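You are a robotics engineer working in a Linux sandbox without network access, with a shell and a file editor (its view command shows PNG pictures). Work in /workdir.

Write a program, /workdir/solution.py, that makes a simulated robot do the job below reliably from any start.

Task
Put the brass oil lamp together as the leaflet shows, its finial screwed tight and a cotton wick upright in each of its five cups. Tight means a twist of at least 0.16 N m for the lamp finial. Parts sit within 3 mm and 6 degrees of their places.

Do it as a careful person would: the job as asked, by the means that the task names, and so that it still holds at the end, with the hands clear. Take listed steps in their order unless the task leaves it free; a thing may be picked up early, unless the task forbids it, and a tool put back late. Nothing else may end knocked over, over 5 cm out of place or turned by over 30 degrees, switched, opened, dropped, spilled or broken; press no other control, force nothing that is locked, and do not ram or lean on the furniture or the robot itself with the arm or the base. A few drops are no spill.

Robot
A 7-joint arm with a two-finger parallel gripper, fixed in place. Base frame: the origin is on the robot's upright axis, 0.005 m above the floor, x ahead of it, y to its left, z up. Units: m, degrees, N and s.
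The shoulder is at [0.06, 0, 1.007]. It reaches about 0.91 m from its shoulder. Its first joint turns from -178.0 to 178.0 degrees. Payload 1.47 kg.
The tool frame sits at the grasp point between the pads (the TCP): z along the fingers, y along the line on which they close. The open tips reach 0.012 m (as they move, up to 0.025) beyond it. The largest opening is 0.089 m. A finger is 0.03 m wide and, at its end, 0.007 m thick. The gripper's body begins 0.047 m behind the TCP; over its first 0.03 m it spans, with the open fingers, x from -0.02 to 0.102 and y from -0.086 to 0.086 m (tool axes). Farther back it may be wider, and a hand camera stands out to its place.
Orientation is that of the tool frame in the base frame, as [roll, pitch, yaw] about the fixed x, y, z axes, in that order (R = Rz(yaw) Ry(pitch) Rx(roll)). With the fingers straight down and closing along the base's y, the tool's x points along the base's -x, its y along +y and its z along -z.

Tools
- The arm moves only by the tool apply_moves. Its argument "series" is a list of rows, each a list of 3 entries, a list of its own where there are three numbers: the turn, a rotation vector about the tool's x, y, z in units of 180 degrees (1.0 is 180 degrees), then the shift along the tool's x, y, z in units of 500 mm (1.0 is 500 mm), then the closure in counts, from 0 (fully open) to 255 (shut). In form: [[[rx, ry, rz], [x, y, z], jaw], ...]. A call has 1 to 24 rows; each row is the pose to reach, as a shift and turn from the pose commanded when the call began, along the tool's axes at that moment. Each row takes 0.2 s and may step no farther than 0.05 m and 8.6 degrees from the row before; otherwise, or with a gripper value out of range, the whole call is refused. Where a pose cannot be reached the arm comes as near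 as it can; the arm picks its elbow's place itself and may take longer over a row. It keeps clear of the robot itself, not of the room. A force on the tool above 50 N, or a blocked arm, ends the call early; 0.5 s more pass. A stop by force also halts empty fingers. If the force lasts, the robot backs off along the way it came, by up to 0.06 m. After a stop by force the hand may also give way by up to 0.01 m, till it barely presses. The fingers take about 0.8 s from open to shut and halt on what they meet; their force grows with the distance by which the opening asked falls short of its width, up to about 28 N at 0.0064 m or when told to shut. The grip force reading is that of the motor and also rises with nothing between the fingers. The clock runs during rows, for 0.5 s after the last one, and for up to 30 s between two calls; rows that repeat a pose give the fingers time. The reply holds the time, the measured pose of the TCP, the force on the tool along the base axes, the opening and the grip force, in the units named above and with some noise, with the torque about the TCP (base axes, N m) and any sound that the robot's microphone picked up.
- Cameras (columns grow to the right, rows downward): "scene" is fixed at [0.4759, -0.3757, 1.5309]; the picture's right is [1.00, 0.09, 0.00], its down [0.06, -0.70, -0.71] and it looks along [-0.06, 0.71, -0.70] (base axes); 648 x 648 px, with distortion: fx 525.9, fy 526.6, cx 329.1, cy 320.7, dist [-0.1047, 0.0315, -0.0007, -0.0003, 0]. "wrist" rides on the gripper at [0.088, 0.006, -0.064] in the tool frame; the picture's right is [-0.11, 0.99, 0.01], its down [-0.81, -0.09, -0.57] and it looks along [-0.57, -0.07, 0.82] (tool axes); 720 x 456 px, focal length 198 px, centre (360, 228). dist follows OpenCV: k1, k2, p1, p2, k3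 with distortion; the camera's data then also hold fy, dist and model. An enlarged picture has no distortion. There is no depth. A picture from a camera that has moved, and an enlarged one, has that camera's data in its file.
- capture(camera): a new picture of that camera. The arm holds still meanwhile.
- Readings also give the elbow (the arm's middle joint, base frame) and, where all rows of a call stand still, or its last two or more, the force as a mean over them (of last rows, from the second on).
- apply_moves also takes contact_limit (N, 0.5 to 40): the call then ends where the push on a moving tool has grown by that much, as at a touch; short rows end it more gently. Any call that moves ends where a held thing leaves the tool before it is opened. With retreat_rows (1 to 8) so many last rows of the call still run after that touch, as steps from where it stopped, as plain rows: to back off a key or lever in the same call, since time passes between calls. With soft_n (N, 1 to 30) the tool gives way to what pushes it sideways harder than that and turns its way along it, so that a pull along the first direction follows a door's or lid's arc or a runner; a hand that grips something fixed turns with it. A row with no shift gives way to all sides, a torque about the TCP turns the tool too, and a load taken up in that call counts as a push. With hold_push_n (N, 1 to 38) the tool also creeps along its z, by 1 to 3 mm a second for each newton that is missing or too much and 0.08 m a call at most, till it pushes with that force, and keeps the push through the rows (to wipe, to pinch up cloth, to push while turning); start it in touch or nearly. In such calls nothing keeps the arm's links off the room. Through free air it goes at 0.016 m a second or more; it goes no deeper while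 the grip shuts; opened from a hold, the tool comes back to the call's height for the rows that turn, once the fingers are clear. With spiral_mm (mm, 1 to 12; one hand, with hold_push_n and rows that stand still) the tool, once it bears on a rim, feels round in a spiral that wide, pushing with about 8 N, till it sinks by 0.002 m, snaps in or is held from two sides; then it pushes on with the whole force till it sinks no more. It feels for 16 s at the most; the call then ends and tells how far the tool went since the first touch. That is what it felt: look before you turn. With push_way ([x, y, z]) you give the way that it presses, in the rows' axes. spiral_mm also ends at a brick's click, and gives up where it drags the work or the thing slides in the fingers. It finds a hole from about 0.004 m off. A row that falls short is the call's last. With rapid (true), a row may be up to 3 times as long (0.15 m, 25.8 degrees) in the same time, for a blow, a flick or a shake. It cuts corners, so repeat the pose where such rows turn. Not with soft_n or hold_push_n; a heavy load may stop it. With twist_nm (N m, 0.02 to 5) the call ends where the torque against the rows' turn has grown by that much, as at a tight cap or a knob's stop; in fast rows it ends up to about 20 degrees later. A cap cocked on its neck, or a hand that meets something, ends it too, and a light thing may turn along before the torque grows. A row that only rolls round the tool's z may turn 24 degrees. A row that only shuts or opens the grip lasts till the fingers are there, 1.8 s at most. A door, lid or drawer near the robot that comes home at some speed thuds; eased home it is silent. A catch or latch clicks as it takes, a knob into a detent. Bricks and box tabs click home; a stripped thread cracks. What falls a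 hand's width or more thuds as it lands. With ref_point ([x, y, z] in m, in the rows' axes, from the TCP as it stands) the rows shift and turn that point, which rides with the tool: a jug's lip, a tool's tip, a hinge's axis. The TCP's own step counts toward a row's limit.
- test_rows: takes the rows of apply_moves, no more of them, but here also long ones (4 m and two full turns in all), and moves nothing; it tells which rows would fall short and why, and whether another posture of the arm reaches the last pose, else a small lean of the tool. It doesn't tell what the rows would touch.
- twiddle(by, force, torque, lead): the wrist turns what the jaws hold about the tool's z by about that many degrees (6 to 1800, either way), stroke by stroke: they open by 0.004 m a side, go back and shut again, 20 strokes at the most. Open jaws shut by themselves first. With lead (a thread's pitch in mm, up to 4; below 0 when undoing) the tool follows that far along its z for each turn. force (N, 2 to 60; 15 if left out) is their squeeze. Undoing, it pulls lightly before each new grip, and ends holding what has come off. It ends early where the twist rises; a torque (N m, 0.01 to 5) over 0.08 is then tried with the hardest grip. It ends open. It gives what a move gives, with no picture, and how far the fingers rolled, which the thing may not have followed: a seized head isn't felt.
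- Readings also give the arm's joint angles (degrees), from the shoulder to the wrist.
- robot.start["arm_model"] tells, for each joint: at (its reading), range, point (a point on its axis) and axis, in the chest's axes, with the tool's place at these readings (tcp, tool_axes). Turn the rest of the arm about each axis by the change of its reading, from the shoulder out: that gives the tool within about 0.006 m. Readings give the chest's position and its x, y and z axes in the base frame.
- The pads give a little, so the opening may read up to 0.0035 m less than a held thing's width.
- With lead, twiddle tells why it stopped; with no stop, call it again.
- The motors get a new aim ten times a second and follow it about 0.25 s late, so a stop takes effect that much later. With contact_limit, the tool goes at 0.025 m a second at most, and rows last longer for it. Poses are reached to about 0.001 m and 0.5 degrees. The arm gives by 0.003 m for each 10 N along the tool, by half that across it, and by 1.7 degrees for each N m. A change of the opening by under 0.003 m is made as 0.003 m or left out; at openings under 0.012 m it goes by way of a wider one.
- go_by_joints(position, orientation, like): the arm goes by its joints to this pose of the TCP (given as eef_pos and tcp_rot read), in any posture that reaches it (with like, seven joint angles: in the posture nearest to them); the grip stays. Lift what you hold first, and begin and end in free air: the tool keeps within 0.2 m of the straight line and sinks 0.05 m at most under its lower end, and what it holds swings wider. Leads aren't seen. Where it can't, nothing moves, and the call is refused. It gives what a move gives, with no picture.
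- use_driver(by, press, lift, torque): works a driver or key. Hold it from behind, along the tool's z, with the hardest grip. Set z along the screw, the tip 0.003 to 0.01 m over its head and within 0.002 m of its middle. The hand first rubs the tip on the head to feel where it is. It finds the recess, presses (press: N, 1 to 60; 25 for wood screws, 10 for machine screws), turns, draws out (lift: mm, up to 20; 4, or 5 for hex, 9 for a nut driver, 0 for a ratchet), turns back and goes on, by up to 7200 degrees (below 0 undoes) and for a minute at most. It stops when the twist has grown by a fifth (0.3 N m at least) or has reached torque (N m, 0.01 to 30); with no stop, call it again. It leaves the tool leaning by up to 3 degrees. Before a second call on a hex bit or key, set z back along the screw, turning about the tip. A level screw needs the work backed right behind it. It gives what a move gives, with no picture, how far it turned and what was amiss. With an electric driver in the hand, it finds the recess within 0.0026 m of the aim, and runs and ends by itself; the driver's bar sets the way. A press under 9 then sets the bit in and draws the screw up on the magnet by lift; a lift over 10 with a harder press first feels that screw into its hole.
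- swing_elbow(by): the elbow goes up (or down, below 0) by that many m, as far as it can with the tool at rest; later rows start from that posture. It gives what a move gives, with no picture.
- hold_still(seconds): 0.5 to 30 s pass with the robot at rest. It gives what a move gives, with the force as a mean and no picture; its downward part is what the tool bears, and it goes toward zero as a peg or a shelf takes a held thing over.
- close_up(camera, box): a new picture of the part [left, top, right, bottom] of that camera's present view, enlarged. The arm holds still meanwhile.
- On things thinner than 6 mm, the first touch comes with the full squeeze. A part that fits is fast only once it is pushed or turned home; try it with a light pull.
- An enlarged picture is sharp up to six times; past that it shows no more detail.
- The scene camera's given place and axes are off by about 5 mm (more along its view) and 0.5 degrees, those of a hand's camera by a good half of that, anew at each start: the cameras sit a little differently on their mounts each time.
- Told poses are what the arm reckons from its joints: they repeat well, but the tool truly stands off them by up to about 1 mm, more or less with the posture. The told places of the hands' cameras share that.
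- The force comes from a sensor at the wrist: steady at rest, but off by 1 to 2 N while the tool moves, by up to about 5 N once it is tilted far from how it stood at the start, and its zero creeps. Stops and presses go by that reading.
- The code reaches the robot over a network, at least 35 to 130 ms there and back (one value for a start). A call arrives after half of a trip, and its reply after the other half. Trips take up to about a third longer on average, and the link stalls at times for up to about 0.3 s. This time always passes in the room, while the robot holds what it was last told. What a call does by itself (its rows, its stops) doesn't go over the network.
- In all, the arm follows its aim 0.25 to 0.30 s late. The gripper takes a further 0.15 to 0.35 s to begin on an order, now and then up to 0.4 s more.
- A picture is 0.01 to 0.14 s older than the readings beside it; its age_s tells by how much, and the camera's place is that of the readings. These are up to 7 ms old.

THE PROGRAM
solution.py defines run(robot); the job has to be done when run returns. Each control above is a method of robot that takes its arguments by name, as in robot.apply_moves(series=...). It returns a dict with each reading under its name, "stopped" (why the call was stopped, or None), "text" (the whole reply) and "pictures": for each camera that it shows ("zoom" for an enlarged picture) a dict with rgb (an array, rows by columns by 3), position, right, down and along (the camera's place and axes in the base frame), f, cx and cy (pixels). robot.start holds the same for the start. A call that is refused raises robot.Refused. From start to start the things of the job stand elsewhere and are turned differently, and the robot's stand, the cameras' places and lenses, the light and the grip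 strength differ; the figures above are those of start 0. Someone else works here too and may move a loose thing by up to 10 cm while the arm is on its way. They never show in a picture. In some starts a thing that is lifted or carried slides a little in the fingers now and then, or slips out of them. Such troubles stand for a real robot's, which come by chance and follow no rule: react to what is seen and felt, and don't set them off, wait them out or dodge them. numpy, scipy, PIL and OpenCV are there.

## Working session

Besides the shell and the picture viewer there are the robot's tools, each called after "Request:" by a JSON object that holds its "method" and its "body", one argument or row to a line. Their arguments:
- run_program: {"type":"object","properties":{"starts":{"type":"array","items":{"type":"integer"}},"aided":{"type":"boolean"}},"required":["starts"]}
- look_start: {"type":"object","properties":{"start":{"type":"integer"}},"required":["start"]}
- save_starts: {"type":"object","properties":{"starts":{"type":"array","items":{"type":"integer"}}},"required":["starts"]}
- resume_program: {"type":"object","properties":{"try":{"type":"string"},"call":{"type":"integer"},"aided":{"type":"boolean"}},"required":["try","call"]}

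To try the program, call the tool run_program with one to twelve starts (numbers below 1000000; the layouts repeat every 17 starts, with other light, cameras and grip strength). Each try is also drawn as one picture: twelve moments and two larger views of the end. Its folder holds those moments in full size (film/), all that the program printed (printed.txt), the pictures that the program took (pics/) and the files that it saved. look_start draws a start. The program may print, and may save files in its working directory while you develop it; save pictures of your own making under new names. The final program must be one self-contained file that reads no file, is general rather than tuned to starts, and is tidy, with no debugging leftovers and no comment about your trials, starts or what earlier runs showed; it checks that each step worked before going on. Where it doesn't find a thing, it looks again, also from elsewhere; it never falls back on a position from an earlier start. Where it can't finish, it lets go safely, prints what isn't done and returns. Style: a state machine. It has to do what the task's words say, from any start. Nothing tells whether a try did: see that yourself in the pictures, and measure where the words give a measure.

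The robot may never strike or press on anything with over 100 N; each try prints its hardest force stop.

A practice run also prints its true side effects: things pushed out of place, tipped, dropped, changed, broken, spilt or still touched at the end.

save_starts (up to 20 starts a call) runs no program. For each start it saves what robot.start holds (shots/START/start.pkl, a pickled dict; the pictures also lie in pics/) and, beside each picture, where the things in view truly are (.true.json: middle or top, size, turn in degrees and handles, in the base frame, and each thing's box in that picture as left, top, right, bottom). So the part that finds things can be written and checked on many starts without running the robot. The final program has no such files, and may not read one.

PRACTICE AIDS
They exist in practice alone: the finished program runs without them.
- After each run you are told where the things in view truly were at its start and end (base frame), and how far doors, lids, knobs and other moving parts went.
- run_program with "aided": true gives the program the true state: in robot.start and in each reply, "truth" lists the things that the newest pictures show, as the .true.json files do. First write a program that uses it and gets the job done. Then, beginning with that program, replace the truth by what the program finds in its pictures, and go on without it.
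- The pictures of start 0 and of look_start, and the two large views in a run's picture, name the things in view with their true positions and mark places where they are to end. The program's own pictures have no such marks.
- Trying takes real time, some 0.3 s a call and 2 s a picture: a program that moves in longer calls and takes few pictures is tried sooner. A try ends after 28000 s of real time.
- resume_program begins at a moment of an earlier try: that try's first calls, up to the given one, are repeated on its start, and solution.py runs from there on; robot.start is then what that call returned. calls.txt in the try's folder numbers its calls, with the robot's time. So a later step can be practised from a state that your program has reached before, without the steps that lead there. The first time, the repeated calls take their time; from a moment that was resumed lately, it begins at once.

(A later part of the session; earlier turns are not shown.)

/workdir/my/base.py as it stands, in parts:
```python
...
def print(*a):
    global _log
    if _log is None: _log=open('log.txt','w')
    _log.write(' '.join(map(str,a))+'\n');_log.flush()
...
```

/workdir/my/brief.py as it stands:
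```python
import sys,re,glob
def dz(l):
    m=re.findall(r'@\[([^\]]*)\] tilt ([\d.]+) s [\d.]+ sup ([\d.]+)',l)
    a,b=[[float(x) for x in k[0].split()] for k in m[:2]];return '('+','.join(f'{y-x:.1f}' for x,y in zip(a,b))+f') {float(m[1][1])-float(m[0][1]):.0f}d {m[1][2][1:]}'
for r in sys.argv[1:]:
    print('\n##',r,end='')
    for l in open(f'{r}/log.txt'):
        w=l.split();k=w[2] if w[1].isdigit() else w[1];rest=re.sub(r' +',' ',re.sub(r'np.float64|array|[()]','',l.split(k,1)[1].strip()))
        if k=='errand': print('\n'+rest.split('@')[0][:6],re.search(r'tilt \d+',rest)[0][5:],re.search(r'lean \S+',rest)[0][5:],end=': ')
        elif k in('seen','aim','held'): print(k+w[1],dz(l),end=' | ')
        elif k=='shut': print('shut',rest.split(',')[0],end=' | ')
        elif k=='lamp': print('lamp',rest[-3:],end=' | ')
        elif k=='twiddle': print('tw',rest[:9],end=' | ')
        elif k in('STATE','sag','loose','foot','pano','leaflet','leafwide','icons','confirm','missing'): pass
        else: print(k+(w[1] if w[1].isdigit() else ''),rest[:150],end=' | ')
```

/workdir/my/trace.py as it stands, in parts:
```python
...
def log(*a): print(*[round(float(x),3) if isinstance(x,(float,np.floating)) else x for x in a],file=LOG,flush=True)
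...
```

```bash
cd /workdir && python3 my/brief.py runs/042_start73 runs/042_start71 | cut -c1-420; echo; python3 my/brief.py runs/042_start56 runs/042_start69 | grep -E "^##|^finial|^wick" | cut -c1-520
```

```text
## runs/042_start73
bell 0 -40: seen10 (0.3,-0.1,0.8) 0d .88 | shut -0.4 | aim11 (0.5,-0.4,0.3) 0d .84 | held12 (-0.3,-0.2,0.1) 0d .89 | stop 7.0, 2.7, [-0.06, 0.04, 0.52] | stop 7.0, 2.7, [-0.12, 0.62, 0.51] | stop 7.0, 2.7, [0.11, 0.04, 0.24] | lamp .73 | 
wide c 0 -50: seen14 (0.2,-0.2,0.4) 0d .96 | shut -1.0 | aim15 (-0.1,-0.2,0.1) 0d .87 | held16 (-0.3,-0.0,-0.3) 2d .12 | held17 (5.2,-0.1,5.1) 5d .90 | stop 7.0, 2.4, [-0.55, 0.21, 2.7 ] | lamp .70 | 
vase 0 -50: seen19 (0.2,0.1,0.8) 0d .91 | shut 0.2 | aim20 (-0.3,-0.3,0.2) 0d .89 | held21 (-0.3,-0.2,-0.1) -0d .88 | stop 7.0, 5.5, [2.75, 0.35, 0.26] | stop 7.0, 5.3, [3.39, 0.98, 1.07] | stop 7.0, 5.5, [1.49, 0.38, 0.7 ] | stop 7.0, 5.4, [ 0.76, -0.43, -0.3 ] | stop 7.0, 5.4, [-1.03, -0.94, 0.51] | stop 7.0, 5.6, [ 0. , -0.33, 0.15] | lamp .70 | 
narrow 47 -50: seen23 (0.1,-0.4,0.0) -1d .94 | shut -0.4 | aim24 (0.3,-0.2,0.3) 0d .90 | held25 (0.1,0.0,-0.1) 0d .81 | stop 7.0, 2.3, [-0.11, -0.24, 1.36] | lamp .70 | 
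neck 0 -30: seen27 (0.0,-0.1,0.6) 0d .93 | shut -0.9 | aim28 (0.4,-0.3,0.5) 0d .85 | held29 (0.4,-0.1,-0.4) 0d .77 | lamp .73 | 
oil di 0 0: seen31 (0.1,-0.1,0.8) 0d .66 | shut -0.3 | aim32 (0.0,-0.5,-0.2) 0d .62 | held33 (0.0,-0.1,-0.5) -0d .66 | stop 7.0, 3.6, [-0.21, -0.13, -0.16] | stop 7.0, 3.5, [-0.42, 0.04, -0.1 ] | stop 7.0, 3.5, [-0.23, 0. , -0.15] | lamp .60 | 
finial 108 110: seen35 (0.5,0.1,0.3) 0d .62 | shut 0.4 | held36 (0.1,-0.2,-0.9) -1d .69 | lamp .69 | 
finial 107 100: seen39 (-0.6,0.1,0.3) 1d .60 | shut 0.4 | aim40 (0.0,0.0,0.0) 0d .00 | SETBACK the lamp isn't where it was | aim41 (0.0,0.0,0.0) 0d .00 | SETBACK the lamp isn't where it was | held42 (-0.2,-0.2,-0.3) -0d .69 | lamp .68 | 
finial 107 80: seen45 (-1.0,0.3,0.3) 0d .57 | shut 0.4 | aim46 (-0.1,0.1,0.0) 0d .63 | held47 (0.5,-0.2,-1.0) 0d .77 | stop 12.0, 5.8, [-0.29, -0.29, 0.18] | stop 12.0, 4.2, [-0.02, 0.24, 1.26] | stop 12.0, 4.0, [0. , 0. , 1.45] | perch 4.012 | lamp .63 | finial49 finial@[297.7 387.6 995.5] tilt 0.6 s 1.013 sup 0.71 | tw None, 'ti | tw None, 'ti | tw 'the twis | lamp .64 | 
wick 0 0: seen51 (-0.1,0.1,0.0) 0d .88 | shut -15.7 | SETBACK the fingers missed the wick | lamp .70 | 
wick 0 0: seen54 (0.1,-0.2,-0.1) 0d .87 | shut -0.5 | aim55 (-0.2,0.1,19.8) 0d .67 | held56 (-0.3,-0.2,-0.3) -0d .80 | lamp .69 | 
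wick 0 0: seen58 (-0.6,0.1,0.1) 0d .88 | shut -0.1 | aim59 (0.2,0.1,20.1) 0d .70 | held60 (0.1,-0.1,0.1) -1d .80 | lamp .69 | 
wick 0 0: seen62 (-0.5,0.0,-0.1) 0d .85 | shut -0.1 | aim63 (0.2,0.1,19.8) 0d .65 | held64 (-0.6,-0.1,-0.6) -0d .79 | lamp .67 | 
wick 0 0: seen66 (-0.5,0.3,0.0) 0d .88 | shut -0.5 | aim67 (-0.1,-0.3,20.2) 0d .71 | held68 (-0.1,-0.2,-0.2) -1d .86 | lamp .67 | 
wick 0 0: seen70 (-0.8,-0.3,-0.1) 0d .86 | shut -0.1 | aim71 (-0.1,0.2,20.3) 0d .69 | held72 (-0.2,-0.2,-0.1) -0d .84 | lamp .66 | 
## runs/042_start71
bell 0 -40: seen10 (0.0,0.5,1.0) 0d .93 | shut -0.9 | aim11 (0.3,-0.2,0.9) 0d .83 | held12 (1.0,-0.1,0.8) 0d .87 | stop 7.0, 2.0, [0.22, 0.16, 0.11] | lamp .75 | 
wide c 0 -40: seen14 (0.1,-0.3,1.0) 0d .95 | shut -0.1 | aim15 (0.3,0.1,0.8) 0d .92 | held16 (0.3,-0.2,-0.1) 0d .77 | stop 7.0, 1.9, [0.32, 0. , 1.51] | lamp .70 | stroke18 [ 0.25, 0.05, -1.18], [-14.47, 21.12, 0. ], [-0.25, -0.52, -0.89] | pressed [-0.4 -0.94 1.36] | stroked19 None, [ 0.59, -0.48, 1.27] | 
vase 107 150: seen21 (0.2,0.1,0.3) 0d .92 | shut 0.4 | held22 (-0.4,-0.1,0.6) -1d .85 | lamp .79 | 
vase 107 90: seen25 (0.0,0.6,0.8) 0d .90 | shut 0.4 | aim26 (0.3,0.2,0.4) 0d .79 | held27 (0.6,-0.1,0.1) -0d .86 | stop 7.0, 2.8, [-0.37, 0.04, 3.61] | stop 7.0, 2.8, [1.09, 2.05, 1.24] | stop 7.0, 2.8, [-0.32, 0.1 , 3.71] | lamp .71 | 
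narrow 0 -50: seen29 (1.2,0.6,0.7) 0d .97 | shut -0.4 | aim30 (0.1,0.3,0.6) 0d .84 | held31 (-0.4,-0.2,0.0) 0d .82 | stop 7.0, 2.3, [ 0.33, -0.22, 1.43] | lamp .71 | 
neck 0 -40: seen33 (-0.5,0.5,0.8) 0d .92 | shut -0.7 | aim34 (-0.3,0.4,-0.8) 0d .65 | held35 (0.3,-0.1,-0.2) -0d .79 | stop 7.0, 3.5, [0.41, 0.07, 0.93] | stop 7.0, 3.6, [0.1 , 0.12, 1.09] | lamp .74 | 
oil di 0 0: seen37 (0.3,0.1,1.1) 0d .68 | shut 0.0 | aim38 (0.1,0.1,-0.1) 0d .63 | held39 (0.5,-0.2,-0.3) -0d .69 | stop 7.0, 3.8, [ 0.12, -0.16, -0.66] | stop 7.0, 3.9, [-0.31, 0.56, -0.42] | stop 7.0, 3.6, [ 0.31, 0.63, -0.59] | stop 7.0, 3.9, [-0.09, 0.31, -0.31] | lamp .61 | 
finial 90 50: seen41 (1.3,-0.4,0.2) 0d .55 | shut 0.1 | aim42 (-0.2,0.3,-0.3) 0d .81 | held43 (-0.2,-0.1,0.6) -1d .76 | stop 12.0, 12.2, [-0.24, -0.17, 0.83] | perch -4.222 | SETBACK the finial doesn't go onto the rod | aim44 (-0.2,0.2,-0.3) 0d .80 | held45 (0.0,0.0,0.4) -2d .65 | stop 12.0, 11.0, [-0.29, 2.37, 0.98] | stop 12.0, 10.9, [-0.2 , 0.73, 0.67] | stop 12.0, 10.3, [-0.12, 0.51, -0.16] | stop 12.0, 5.8, [-0.
wick 0 0: seen49 (-0.2,0.1,0.0) 0d .90 | shut -0.5 | aim50 (0.0,0.0,18.4) 0d .70 | held51 (-0.1,-0.1,-0.2) -0d .72 | lamp .70 | 
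wick 0 -40: seen53 (-0.3,-0.6,-0.1) 0d .84 | shut -0.5 | aim54 (0.3,0.1,18.7) 0d .51 | held55 (-0.1,-0.1,-0.1) -1d .77 | lamp .70 | 
wick 0 -10: seen57 (-0.6,0.0,0.0) 0d .81 | shut 0.0 | aim58 (0.2,0.1,18.7) 0d .71 | held59 (0.0,-0.2,-0.1) -1d .80 | lamp .70 | 
wick 0 -10: seen61 (-0.6,-0.1,0.0) 0d .90 | shut -0.5 | aim62 (-0.3,0.0,18.6) 0d .70 | held63 (2.4,-0.4,2.1) -6d .66 | held64 (1.4,-0.2,4.5) -0d .81 | lamp .69 | 
wick 0 -10: seen66 (-0.1,0.4,-0.1) 0d .69 | shut 0.0 | aim67 (0.0,0.2,18.5) 0d .69 | held68 (-0.2,-0.1,-0.2) 0d .89 | lamp .69 | 

## runs/042_start56
finial 108 110: seen35 (0.6,1.0,0.3) 0d .71 | shut 0.4 | held36 (0.4,-0.2,-0.3) 0d .75 | lamp .69 | 
finial 90 90: seen39 (-0.3,0.1,0.3) 0d .65 | shut 0.4 | aim40 (0.0,0.8,0.6) 0d .57 | held41 (-0.2,-0.1,-0.3) 0d .70 | stop 12.0, 2.4, [0.15, 0.19, 1.55] | perch 5.574 | lamp .65 | finial43 finial@[298.4 387.5 995.9] tilt 0.2 s 1.012 sup 0.68 | tw None, 'ti | tw None, 'ti | tw 'the twis | lamp .64 | 
wick 0 0: seen45 (0.2,0.5,0.0) 0d .86 | shut -0.1 | aim46 (-0.2,0.2,19.6) 0d .67 | held47 (-0.3,-0.1,-0.3) -1d .75 | lamp .69 | 
wick 0 0: seen49 (0.1,0.2,0.0) 0d .87 | shut -15.7 | SETBACK the fingers missed the wick | lamp .69 | 
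wick 0 0: seen52 (-0.1,0.1,-0.1) 0d .83 | shut -0.5 | aim53 (0.1,-0.1,20.0) 0d .71 | held54 (0.0,-0.0,-0.2) -1d .76 | lamp .68 | 
wick 0 0: seen56 (-0.1,0.2,0.0) 0d .86 | shut -0.5 | aim57 (0.0,0.3,19.4) 0d .66 | held58 (0.0,0.0,-0.2) -0d .74 | lamp .68 | 
wick 0 0: seen60 (-0.3,0.2,0.0) 0d .87 | shut -0.5 | aim61 (-0.1,0.1,19.8) 0d .70 | held62 (-0.1,-0.1,-0.2) -0d .70 | stop 12.0, 2.5, [-0.11, 0.07, 0.34] | lamp .66 | 
wick 0 0: seen64 (-0.3,0.7,-0.1) 0d .85 | shut -0.5 | aim65 (-0.4,-0.1,19.5) 0d .62 | held66 (-0.4,-0.1,-0.2) -2d .83 | lamp .66 | 
## runs/042_start69
finial 90 70: seen10 (0.8,-1.6,0.1) 1d .45 | shut -29.4 | SETBACK the fingers missed the finial | lamp .73 | 
finial 107 70: refused [ 98., 12., 12., 84., -21., 88., -8.], [110., 31., 0., 68., -38., 109., -18.] | SETBACK go_by_joints was refused: it found no way there; nothing moved | lamp .73 | refused [ 91., -6., 5., 108., 1., 71., -1.], [125., -25., 0., 130., 0., 58., -0.] | SETBACK go_by_joints was refused: it found no way there; nothing moved | lamp .73 | 
finial 108 70: seen16 (-0.2,1.7,0.3) 0d .71 | shut 0.3 | held17 (0.5,0.2,0.3) 0d .62 | lamp .73 | 
finial 0 0: seen44 (0.5,-0.1,0.2) 0d .60 | shut 0.3 | aim45 (-0.2,0.0,0.1) 0d .48 | held46 (0.2,0.2,0.0) -1d .54 | stop 12.0, 3.1, [-0.18, 0.03, 2.02] | perch 4.918 | lamp .62 | finial48 finial@[346. 354. 993.7] tilt 0.4 s 1.030 sup 0.63 | tw None, 'ti | tw None, 'ti | tw 'the twis | lamp .60 | 
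wick 0 -10: seen50 (-0.8,-0.1,0.0) 0d .80 | shut -0.4 | aim51 (0.0,0.2,20.8) 0d .60 | held52 (-0.3,0.1,-0.6) -1d .77 | lamp .64 | 
wick 0 0: seen54 (0.0,0.5,0.0) 0d .78 | shut -0.4 | aim55 (0.2,0.2,20.1) 0d .63 | held56 (-0.5,0.1,-0.3) -2d .79 | lamp .65 | 
wick 0 0: seen58 (-0.4,-0.2,0.0) 0d .75 | shut -0.4 | aim59 (0.1,0.2,20.5) 0d .63 | held60 (-0.1,0.2,-0.4) -0d .64 | lamp .64 | 
wick 0 0: seen62 (-0.3,-0.3,0.0) 0d .75 | shut -0.4 | aim63 (-0.3,0.7,20.2) 0d .62 | held64 (-0.5,0.1,-0.3) -0d .66 | lamp .63 | 
wick 0 0: seen66 (-0.3,-0.4,0.0) 0d .77 | shut -0.4 | aim67 (-0.2,0.2,20.3) 0d .54 | held68 (-0.5,0.1,-0.3) 0d .75 | lamp .63 | 
```

```bash
cd /workdir && cat my/show.py | head -30; grep -n -B3 -A12 "refused" runs/042_start69/log.txt | cut -c1-260 | head -60; grep -n -i -B2 -A1 "refus" runs/042_start69/calls.txt | cut -c1-300 | head -40; python3 my/show.py 042_start73:40 042_start73:41
```

```text
exec(open('/workdir/my/off.py').read())
ims=[]
for a in sys.argv[1:]:
    r,n=a.split(':');f=glob.glob(f'/workdir/runs/{r}/d{int(n):03d}_*.pkl')[0];d=pickle.load(open(f,'rb'));w=un(d['what']);V=un(d['views'])
    if d['tag']=='held': V=[v.from_tool() for v in V]
    w=w[:-1] if d['tag']=='lamp' else w[-1:] if isinstance(w,list) else [w] if isinstance(w,(Thing,Slab)) else []
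    for v in V:
        im=draw(v,w,min(720/v.size[0],456/v.size[1]),f'{a} {d["tag"]}');c=np.zeros((456,720,3),np.uint8);c[:im.shape[0],:im.shape[1]]=im[:456,:720];ims.append(c)
if len(ims)%2: ims.append(0*ims[0])
cv2.imwrite('/tmp/a.jpg',np.vstack([np.hstack(ims[i:i+2]) for i in range(0,len(ims),2)]))
30-[153s]  STATE ('choose', 98.4, 317)
31-[155s]  errand finial@[ 47.3 531.1 761. ] tilt 107.8 s 1.030 sup 0.57 lean 70 at [-17.07  -0.    27.45] w 29.4 cost 2.0 0.7 1.7 to [ 68.7  592.39 747.36] [110.  31.   0.  68. -38. 109. -18.] [114.  44.   0.  62. -62. 110. 114.]
32-[155s]  STATE ('take', 98.4, 317)
33:[158s]  refused (array([ 98.,  12.,  12.,  84., -21.,  88.,  -8.]), array([110.,  31.,   0.,  68., -38., 109., -18.]))
34:[160s]  SETBACK go_by_joints was refused: it found no way there; nothing moved
35-[160s]  STATE ('recover', 107.7, 317)
36-[160s]  STATE ('inspect', 109.3, 317)
37-[169s] 13 lamp foot@[345.8 353.  852.8] tilt 0.0 s 1.030 sup 0.73
38-[169s]  confirm 0.04
39-[169s]  STATE ('choose', 115.7, 317)
40-[169s]  STATE ('search', 115.7, 317)
41:[176s]  refused (array([ 91.,  -6.,   5., 108.,   1.,  71.,  -1.]), array([125., -25.,   0., 130.,   0.,  58.,  -0.]))
42:[177s]  SETBACK go_by_joints was refused: it found no way there; nothing moved
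43-[177s]  STATE ('recover', 123.0, 317)
44-[177s]  STATE ('inspect', 123.0, 317)
45-[186s] 14 lamp foot@[345.9 352.9 852.8] tilt 0.0 s 1.030 sup 0.73
46-[186s]  confirm 0.04
47-[186s]  STATE ('choose', 129.6, 317)
48-[186s]  STATE ('search', 129.6, 317)
49-[199s] 15 pano (array([0.05, 0.5 , 0.74]), 0.22)
50-[203s]  loose oil dish@[603.3 258.6 765.9] tilt 0.0 s 1.030 sup 0.72 | vase@[229.8 553.3 775.7] tilt 0.0 s 1.030 sup 0.84 | wick@[493.6 296.5 762.3] tilt 0.0 s 1.030 sup 0.80 | wick@[562.6 127.5 762.3] tilt 0.0 s 1.030 sup 0.82 | wick@[546.2 166.8 762.3] ti
51-[203s]  missing 
52-[203s]  STATE ('choose', 137.1, 317)
53-[204s]  errand finial@[ 47.4 530.8 761.2] tilt 108.3 s 1.030 sup 0.57 lean 70 at [-17.07  -0.    27.45] w 29.4 cost 2.0 0.8 1.7 to [ 68.7  592.39 747.36] [100.  40.   0.  48. -19. 127. -34.] [114.  44.   0.  62. -62. 110. 114.]
54-[204s]  STATE ('take', 137.1, 317)
```

View /tmp/a.jpg

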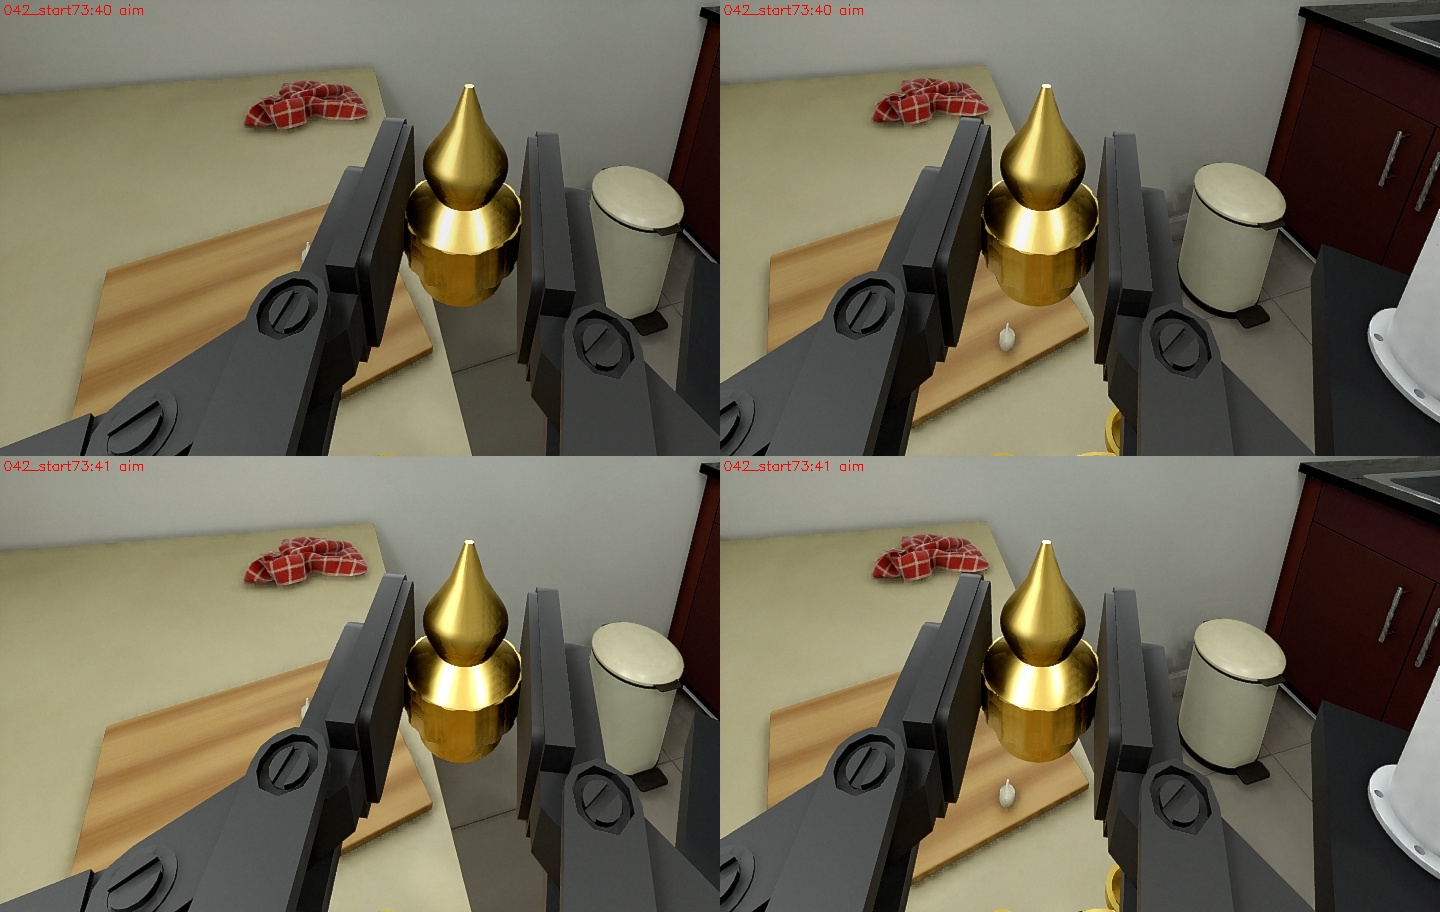

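```bash
cd /workdir && sed -n 88,135p runs/042_start69/calls.txt | cut -c1-250; sed -n 18,30p runs/042_start69/log.txt | cut -c1-300; grep errand runs/042_start73/log.txt | grep finial | cut -c1-300
```

```text
88 52.5 s close_up
89 52.6 s close_up
90 52.6 s close_up
91 67.9 s go_by_joints
92 69.5 s apply_moves
93 71.4 s apply_moves
94 72.5 s hold_still
95 72.5 s close_up
96 76.0 s apply_moves
97 77.1 s apply_moves
98 79.0 s apply_moves
99 80.4 s apply_moves
100 81.1 s apply_moves
101 83.3 s apply_moves
102 85.4 s go_by_joints
103 86.5 s hold_still
104 86.5 s close_up
105 86.5 s close_up
106 86.6 s close_up
107 86.7 s close_up
108 89.6 s go_by_joints
109 90.6 s hold_still
110 90.7 s close_up
111 90.8 s close_up
112 90.8 s close_up
113 90.9 s close_up
114 94.2 s go_by_joints
115 95.2 s hold_still
116 95.3 s close_up
117 95.4 s close_up
118 95.4 s close_up
119 95.5 s close_up
120 95.7 s close_up
121 95.7 s close_up
122 95.8 s close_up
123 95.8 s close_up
124 97.4 s go_by_joints
125 98.4 s hold_still
126 98.5 s close_up
127 98.5 s close_up
128 98.6 s close_up
129 98.6 s close_up
130 98.7 s close_up
131 98.8 s close_up
132 98.8 s close_up
133 98.9 s close_up
134 104.7 s go_by_joints
135 105.9 s go_by_joints
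[113s] 10 seen finial@[  9.5 584.3 761.2] tilt 90.1 s 1.030 sup 0.65 | finial@[ 10.3 582.7 761.3] tilt 90.8 s 1.030 sup 0.45
[117s]  shut (np.float64(-29.4), 22.8, [0.3, -0.2, -0.1])
[118s]  SETBACK the fingers missed the finial
[118s]  STATE ('recover', 80.4, 317)
[118s]  STATE ('inspect', 81.1, 317)
[131s] 11 lamp foot@[345.7 353.  852.8] tilt 0.0 s 1.030 sup 0.73
[132s]  confirm 0.04
[132s]  STATE ('choose', 90.6, 317)
[132s]  STATE ('search', 90.6, 317)
[146s] 12 pano (array([0.01, 0.58, 0.74]), 0.22)
[153s]  loose neck@[170.6 417.2 762.8] tilt 0.0 s 1.030 sup 0.74 | oil dish@[603.3 258.6 765.9] tilt 0.0 s 1.030 sup 0.72 | vase@[229.8 553.3 775.7] tilt 0.0 s 1.030 sup 0.84 | wick@[493.6 296.5 762.3] tilt 0.0 s 1.030 sup 0.80 | wick@[562.6 127.5 762.3] tilt 0.0 s 1.030 sup 0.82 | wick@[546.2 166.8
[153s]  missing 
[153s]  STATE ('choose', 98.4, 317)
[568s]  errand finial@[374.7 638.3 753.8] tilt 108.3 s 1.013 sup 0.71 lean 110 at [-16.85  -0.    14.54] w 28.9 cost 1.6 1.7 1.0 to [105.04 537.32 768.6 ] [ 70.  39.   0.  47. -16.  84. -30.] [ 92.  24.   0.  66. -18. 102. 104.]
[651s]  errand finial@[134.3 528.6 765.7] tilt 107.6 s 1.013 sup 0.58 lean 100 at [-23.47  -0.    12.85] w 28.9 cost 1.6 0.8 2.5 to [298.27 388.04 960.58] [79. 10.  0. 86.  8. 82. 98.] [ 84.  49.   0.  61. -77. 149. 110.]
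[740s]  errand finial@[134.7 528.9 765.7] tilt 107.8 s 1.013 sup 0.57 lean 80 at [-5.47  0.   23.1 ] w 28.9 cost 1.8 1.1 2.8 to [298.11 388.19 960.58] [ 73.  -2.   0. 107.  30.  63.  84.] [ 92.  15.   0. 104. -65. 112. 126.]
```

View /workdir/runs/042_start69/film.png

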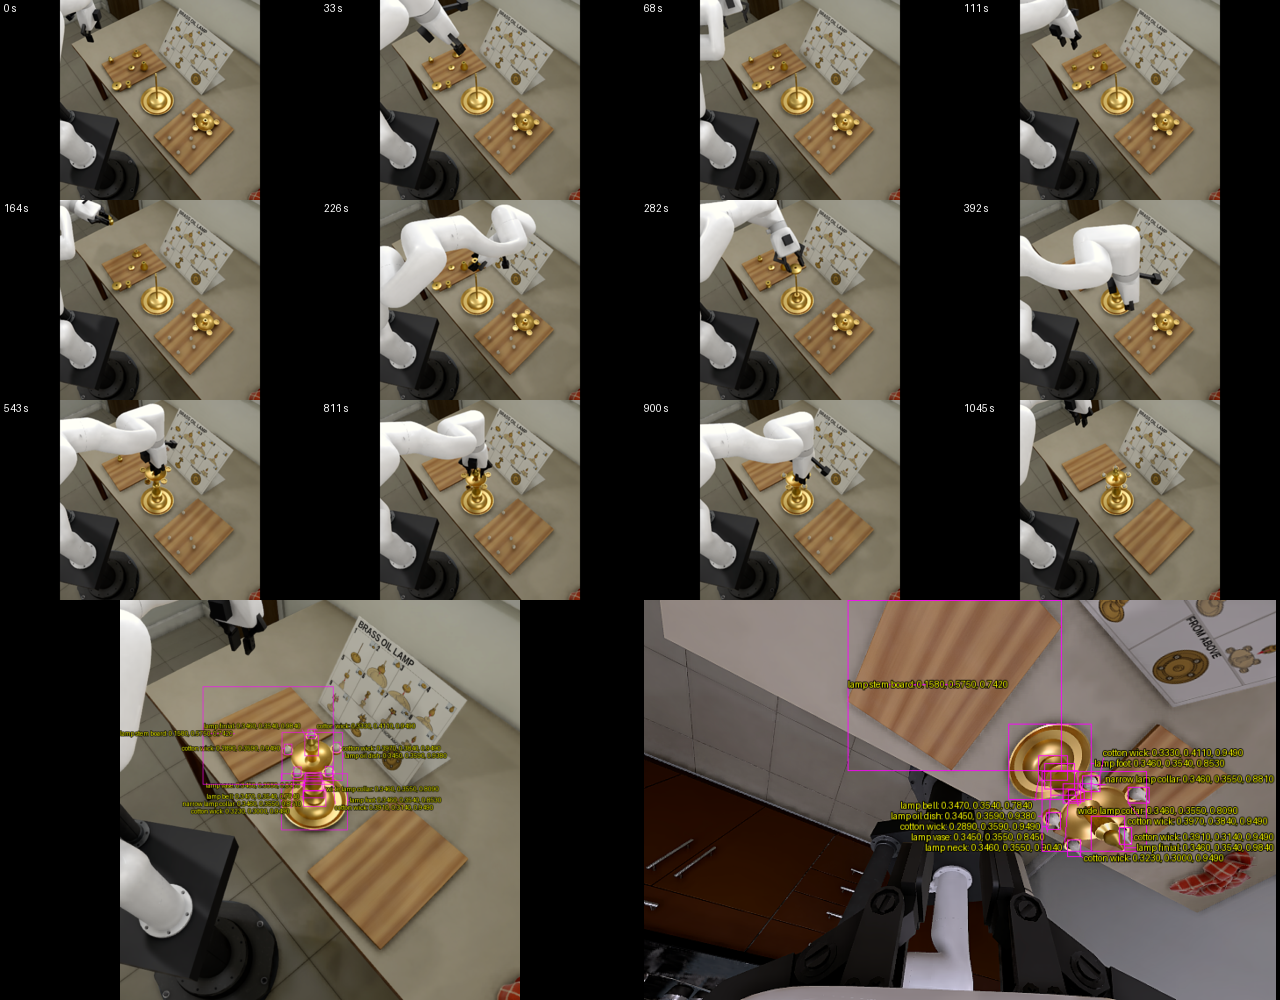

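```bash
cd /workdir && ls runs/042_start69/film runs/042_start69/pics | head -40 | tr '\n' ' '; python3 - <<'E'
import cv2,glob,numpy as np
fs=sorted(glob.glob('/workdir/runs/042_start69/film/*'))
w=[f for f in sorted(glob.glob('/workdir/runs/042_start69/pics/*wrist.png'))]
print(len(fs),w)
ims=[cv2.resize(cv2.imread(f),(648,648)) for f in fs if f.endswith(('png','jpg'))][3:5]
ws=[cv2.resize(cv2.imread(f),(648,410)) for f in w[:2]]
cv2.imwrite('/tmp/a.jpg',np.vstack([np.hstack(ims),np.hstack(ws)]))
E
```

```text
runs/042_start69/film: 00_0s.png 01_33s.png 02_68s.png 03_111s.png 04_164s.png 05_226s.png 06_282s.png 07_392s.png 08_543s.png 09_811s.png 10_900s.png 11_1045s.png  runs/042_start69/pics: 000_scene.json 000_scene.png 000_wrist.json 000_wrist.png 001_scene.json 001_scene.png 005_zoom.json 005_zoom.png 006_zoom.json 006_zoom.png 010_zoom.json 010_zoom.png 011_zoom.json 011_zoom.png 014_zoom.json 014_zoom.png 016_zoom.json 016_zoom.png 019_zoom.json 019_zoom.png 020_zoom.json 020_zoom.png 025_zoom.json 025_zoom.png 026_zoom.json 12 ['/workdir/runs/042_start69/pics/000_wrist.png', '/workdir/runs/042_start69/pics/031_wrist.png', '/workdir/runs/042_start69/pics/039_wrist.png']
```

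View /tmp/a.jpg

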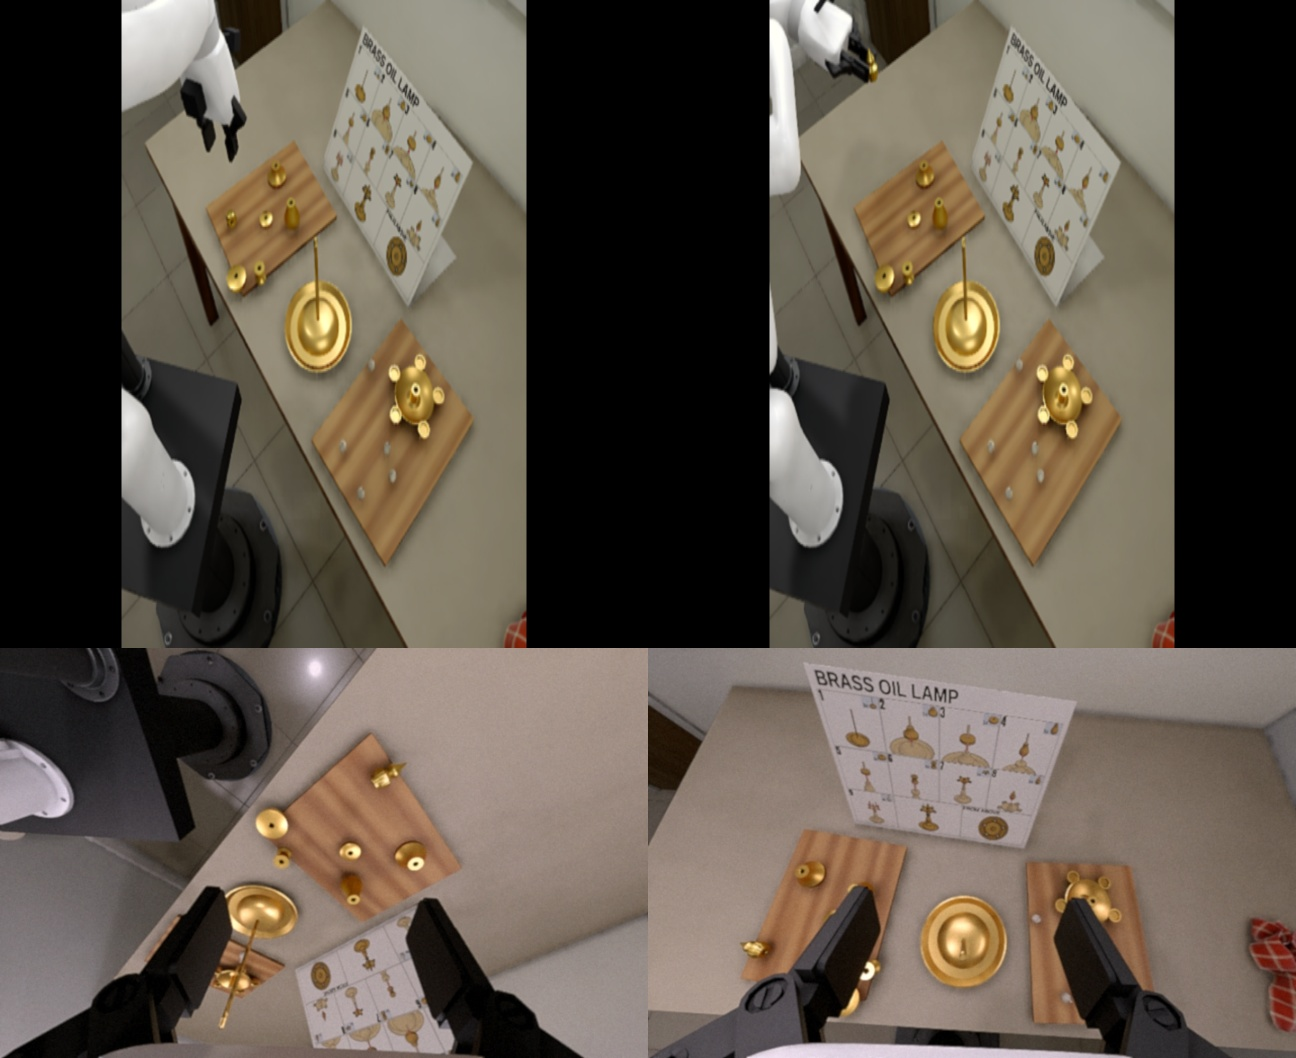

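```bash
cd /workdir && grep -H "refused (" runs/0[234]*/log.txt | sed 's/array//g; s/  */ /g; s/\.,/,/g' | cut -c1-170; echo; python3 - <<'E'
import re,glob
J=[]
for f in glob.glob('/workdir/runs/0[34]*/log.txt'):
    for l in open(f):
        if ' errand ' in l:
            for m in re.findall(r'\[([^\]]*)\]',l)[-2:]:
                j=[float(x) for x in m.split()]
                if len(j)==7 and (j[0]>102 or j[0]<-70): J.append((j,f.split('/')[-2]))
for j in sorted(J): print(*map(int,j[0]),j[1])
E
```

```text
runs/028_start1/log.txt:[778s] refused (([ 90, 15, 3, 95, 35, 25, -32.]), ([ 88, 4, 0, 138, 85, -73, -40.]))
runs/028_start11/log.txt:[32s] refused (([ 22, 9, 3, 92, -32, 109, 132.]), ([-20, -54, -0, 159, 3, 23, -4.]))
runs/028_start11/log.txt:[68s] refused (([ 24, 9, 0, 93, -31, 109, 132.]), ([-19, -55, -0, 158, 3, 24, -4.]))
runs/028_start11/log.txt:[170s] refused (([ 24, 9, 1, 93, -32, 109, 132.]), ([-20, -54, -0, 159, 3, 23, -4.]))
runs/028_start11/log.txt:[202s] refused (([ 24, 9, 1, 93, -32, 109, 132.]), ([-19, -55, -0, 158, 3, 24, -4.]))
runs/028_start11/log.txt:[233s] refused (([ 24, 9, 1, 93, -32, 109, 132.]), ([-20, -54, -0, 159, 3, 23, -4.]))
runs/028_start11/log.txt:[264s] refused (([ 26, 9, -1, 93, -31, 109, 132.]), ([-18, -55, -0, 158, 3, 24, -4.]))
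runs/028_start11/log.txt:[296s] refused (([ 24, 9, 1, 93, -31, 109, 132.]), ([-20, -54, -0, 159, 3, 23, -4.]))
runs/028_start11/log.txt:[331s] refused (([ 23, 9, 2, 93, -32, 109, 133.]), ([-19, -55, -0, 158, 3, 24, -4.]))
runs/028_start11/log.txt:[363s] refused (([ 24, 9, 2, 93, -32, 109, 132.]), ([-20, -55, -0, 159, 3, 23, -4.]))
runs/028_start11/log.txt:[396s] refused (([ 22, 9, 3, 93, -32, 109, 132.]), ([-19, -55, -0, 158, 3, 24, -4.]))
runs/028_start11/log.txt:[429s] refused (([ 24, 9, 2, 93, -31, 109, 132.]), ([-20, -55, -0, 159, 3, 23, -4.]))
runs/028_start11/log.txt:[463s] refused (([ 25, 9, 0, 93, -31, 109, 132.]), ([-19, -55, -0, 158, 3, 23, -4.]))
runs/028_start2/log.txt:[742s] refused (([ 70, -12, -6, 144, 57, -20, -48.]), ([ 23, 1, 0, 103, -26, 91, -60.]))
runs/028_start2/log.txt:[743s] refused (([ 70, -12, -6, 144, 57, -20, -48.]), ([ 23, 1, 0, 103, -26, 91, -60.]))
runs/028_start2/log.txt:[1517s] refused (([-113, -70, 109, 65, -30, 115, 96.]), ([ 36, -21, 0, 117, 0, 81, -0.]))
runs/028_start9/log.txt:[774s] refused (([ 19, 5, -4, 105, -39, 25, 68.]), ([ 14, 5, 0, 132, -90, -77, 42.]))
runs/032_start42/log.txt:[2034s] refused (([ 83, -18, 1, 115, 0, 82, -0.]), ([117, -38, 0, 134, 0, 74, -0.]))
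runs/032_start42/log.txt:[3270s] refused (([ 83, -18, 2, 114, 0, 82, -1.]), ([118, -26, 0, 123, 0, 79, -0.]))
runs/033_start42/log.txt:[1271s] refused (([-21, 7, -4, 112, -85, -28, 4.]), ([ -18, 54, -0, 42, 50, 139, -126.]))
runs/033_start42/log.txt:[1551s] refused (([-21, -5, -6, 126, -83, -29, 5.]), ([ -25, 19, -0, 98, 61, 103, -130.]))
runs/033_start42/log.txt:[1698s] refused (([-21, -5, -6, 126, -82, -29, 6.]), ([ -25, 18, -0, 100, 63, 102, -126.]))
runs/033_start42/log.txt:[1978s] refused (([-21, -4, -6, 125, -82, -29, 5.]), ([ -26, 17, -0, 102, 64, 101, -126.]))
runs/033_start42/log.txt:[2133s] refused (([-21, -5, -6, 126, -81, -29, 5.]), ([ -26, 17, -0, 104, 65, 100, -126.]))
runs/042_start69/log.txt:[158s] refused (([ 98, 12, 12, 84, -21, 88, -8.]), ([110, 31, 0, 68, -38, 109, -18.]))
runs/042_start69/log.txt:[176s] refused (([ 91, -6, 5, 108, 1, 71, -1.]), ([125, -25, 0, 130, 0, 58, -0.]))

104 36 0 61 -44 108 -64 037_start59
104 36 0 61 -44 109 -64 042_start76
104 36 0 62 -44 108 -64 032_start42
104 36 0 64 -45 103 -66 037_start60
104 36 0 64 -45 103 -66 042_start60
106 40 0 57 -46 106 -70 032_start50
106 40 0 58 -46 106 -70 040_start67
107 21 0 78 -31 109 -52 037_start54
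107 21 0 78 -31 109 -52 042_start71
108 -3 0 118 -44 52 -96 031_start5
108 41 0 53 -38 99 -76 031_start5
109 -1 0 112 -42 98 -54 042_start69
110 13 0 97 -46 92 -64 032_start50
110 13 0 97 -46 92 -64 040_start67
110 19 0 92 -53 69 -82 031_start5
110 19 0 92 -53 69 -82 040_start56
110 19 0 92 -53 69 -82 042_start56
110 19 0 92 -53 69 -82 042_start73
110 31 0 68 -38 109 -18 042_start69
111 -12 0 125 -48 86 -64 037_start52
113 20 0 88 -45 95 -64 042_start68
113 20 0 89 -45 95 -64 037_start51
113 44 0 62 -62 109 114 042_start69
114 -8 0 120 -47 89 -64 032_start46
114 7 0 129 91 -58 -54 034_start42
114 7 0 129 91 -58 -54 035_start42
114 44 0 62 -62 110 114 042_start69
114 44 0 62 -62 110 114 042_start69
115 -8 0 120 -47 89 -64 040_start63
116 6 0 129 91 -58 -54 036_start42
```

```bash
cd /workdir && grep -h twiddle runs/042_start7[0-3]/log.txt | cut -c1-420; grep -l -i -E "crack|thud" runs/04*/log.txt runs/04*/calls.txt runs/04*/printed.txt; python3 - <<'E'
import re,glob
J=[]
for f in glob.glob('/workdir/runs/0[34]*/log.txt'):
    for l in open(f):
        if ' errand ' in l:
            for k,m in enumerate(re.findall(r'\[([^\]]*)\]',l)[-2:]):
                j=[float(x) for x in m.split()]
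                if len(j)==7 and j[5]>128: J.append((j[5],k,j,l.split()[2][:6],f.split('/')[-2]))
for j in sorted(J): print('take' if j[1]==0 else 'LEAVE',*map(int,j[2]),j[3],j[4])
E
```

```text
[768s]  twiddle (None, 'time: 568.0\neef_pos: [0.4917, 0.0507, 0.9754]\ntcp_rot: [179.9, 0.3, -143.1]\ncontact_force: [0.3, 0.2, -0.2]\nmean force: [0.38, 0.29, -0.16]\nmoment: [-0.03, 0.04, 0.0]\nopening: 0.04\ngrip_force: 0.2\njoi', array([491.7,  50.7, 975.4]))
[891s]  twiddle (None, 'time: 628.9\neef_pos: [0.4921, 0.0509, 0.9723]\ntcp_rot: [-179.6, -0.1, -143.0]\ncontact_force: [0.1, 0.0, 0.1]\nmean force: [0.14, 0.02, -0.06]\nmoment: [0.0, 0.02, 0.0]\nopening: 0.0408\ngrip_force: 0.0\njo', array([492.1,  50.9, 972.3]))
[1015s]  twiddle ('the twist at the wrist rose to the torque asked for', 'time: 687.5\neef_pos: [0.492, 0.0503, 0.9695]\ntcp_rot: [179.7, -1.0, -39.9]\ncontact_force: [0.2, 0.3, 0.1]\nmean force: [0.16, 0.31, -0.01]\nmoment: [-0.04, 0.04, 0.0]\nopening: 0.0405\ngrip_force: 0.0\njoi', array([492. ,  50.3, 969.5]))
[972s]  twiddle (None, 'time: 686.5\neef_pos: [0.3353, 0.3681, 0.9823]\ntcp_rot: [179.4, -0.4, -96.7]\ncontact_force: [0.8, 0.1, 0.4]\nmean force: [0.77, 0.0, 0.41]\nmoment: [0.01, 0.12, 0.01]\nopening: 0.04\ngrip_force: 0.0\njoint ', array([335.3, 368.1, 982.3]))
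[1098s]  twiddle (None, 'time: 749.0\neef_pos: [0.3354, 0.3684, 0.979]\ntcp_rot: [179.4, 0.4, -97.1]\ncontact_force: [0.6, -0.4, 0.9]\nmean force: [0.51, -0.37, 0.91]\nmoment: [0.05, 0.1, 0.01]\nopening: 0.0408\ngrip_force: 0.1\njoin', array([335.4, 368.4, 979. ]))
[1150s]  twiddle ('the twist at the wrist rose to the torque asked for', 'time: 775.0\neef_pos: [0.3348, 0.3683, 0.9778]\ntcp_rot: [-179.9, 0.6, -5.9]\ncontact_force: [0.9, -0.3, 1.0]\nmean force: [0.97, -0.27, 0.89]\nmoment: [0.05, 0.15, 0.02]\nopening: 0.0408\ngrip_force: 0.0\njo', array([334.8, 368.3, 977.8]))
[925s]  twiddle (None, 'time: 712.1\neef_pos: [0.2982, 0.388, 0.9917]\ntcp_rot: [179.7, 0.5, -91.8]\ncontact_force: [0.6, 0.3, 0.0]\nmean force: [0.63, 0.36, -0.19]\nmoment: [-0.04, 0.12, 0.01]\nopening: 0.0444\ngrip_force: 0.0\njoi', array([298.2, 388. , 991.7]))
[1028s]  twiddle (None, 'time: 775.6\neef_pos: [0.298, 0.3879, 0.9887]\ntcp_rot: [-179.5, 0.5, -92.0]\ncontact_force: [0.3, 0.6, 0.0]\nmean force: [0.3, 0.71, 0.06]\nmoment: [-0.08, 0.07, 0.0]\nopening: 0.044\ngrip_force: 0.0\njoint ', array([298. , 387.9, 988.7]))
[1122s]  twiddle ('the twist at the wrist rose to the torque asked for', 'time: 824.1\neef_pos: [0.2979, 0.3878, 0.9873]\ntcp_rot: [-179.2, 0.3, -55.6]\ncontact_force: [0.8, 0.4, 0.0]\nmean force: [0.69, 0.56, 0.03]\nmoment: [-0.05, 0.14, 0.01]\nopening: 0.044\ngrip_force: 0.1\njoi', array([297.9, 387.8, 987.3]))
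LEAVE -14 27 0 73 -9 129 -12 wide 031_start11
LEAVE -14 27 0 73 -9 129 -12 wide 040_start62
LEAVE 62 22 0 81 -34 129 -40 finial 037_start59
LEAVE -39 26 0 76 31 131 36 finial 031_start11
LEAVE -2 31 0 66 4 133 6 wide 032_start55
LEAVE -2 31 0 66 4 133 6 wide 037_start72
LEAVE 24 19 0 102 -56 134 134 finial 032_start48
LEAVE 24 19 0 102 -56 134 134 finial 040_start65
LEAVE -37 29 0 71 28 135 32 finial 040_start62
LEAVE 77 39 0 68 -57 135 126 finial 037_start52
LEAVE 80 34 0 79 -68 135 120 finial 037_start60
LEAVE 80 34 0 79 -68 135 120 finial 042_start60
take 45 36 0 48 6 136 8 finial 040_start61
take 45 37 0 46 5 136 8 finial 032_start44
LEAVE 57 29 0 70 -29 136 -34 finial 042_start76
LEAVE -18 54 0 42 50 139 -126 wick@[ 033_start42
LEAVE -28 43 0 74 72 140 -121 wick@[ 037_start53
LEAVE -2 24 0 101 59 140 -136 wick@[ 036_start42
LEAVE 79 44 0 66 -64 140 123 vase@[ 037_start54
LEAVE 79 44 0 66 -64 140 123 vase@[ 042_start71
LEAVE 85 42 0 69 -66 140 120 finial 042_start56
LEAVE 34 49 0 64 -80 141 110 wick@[ 037_start58
LEAVE 31 44 0 72 -71 143 120 wick@[ 032_start55
LEAVE 40 46 0 69 -73 146 116 wick@[ 042_start70
LEAVE 35 52 0 59 -78 148 110 wick@[ 042_start75
LEAVE 30 50 0 63 -72 149 116 wick@[ 031_start4
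LEAVE 30 50 0 63 -72 149 116 wick@[ 037_start72
LEAVE 84 49 0 61 -77 149 110 finial 042_start73
LEAVE 75 53 0 51 -69 150 114 finial 037_start52
```

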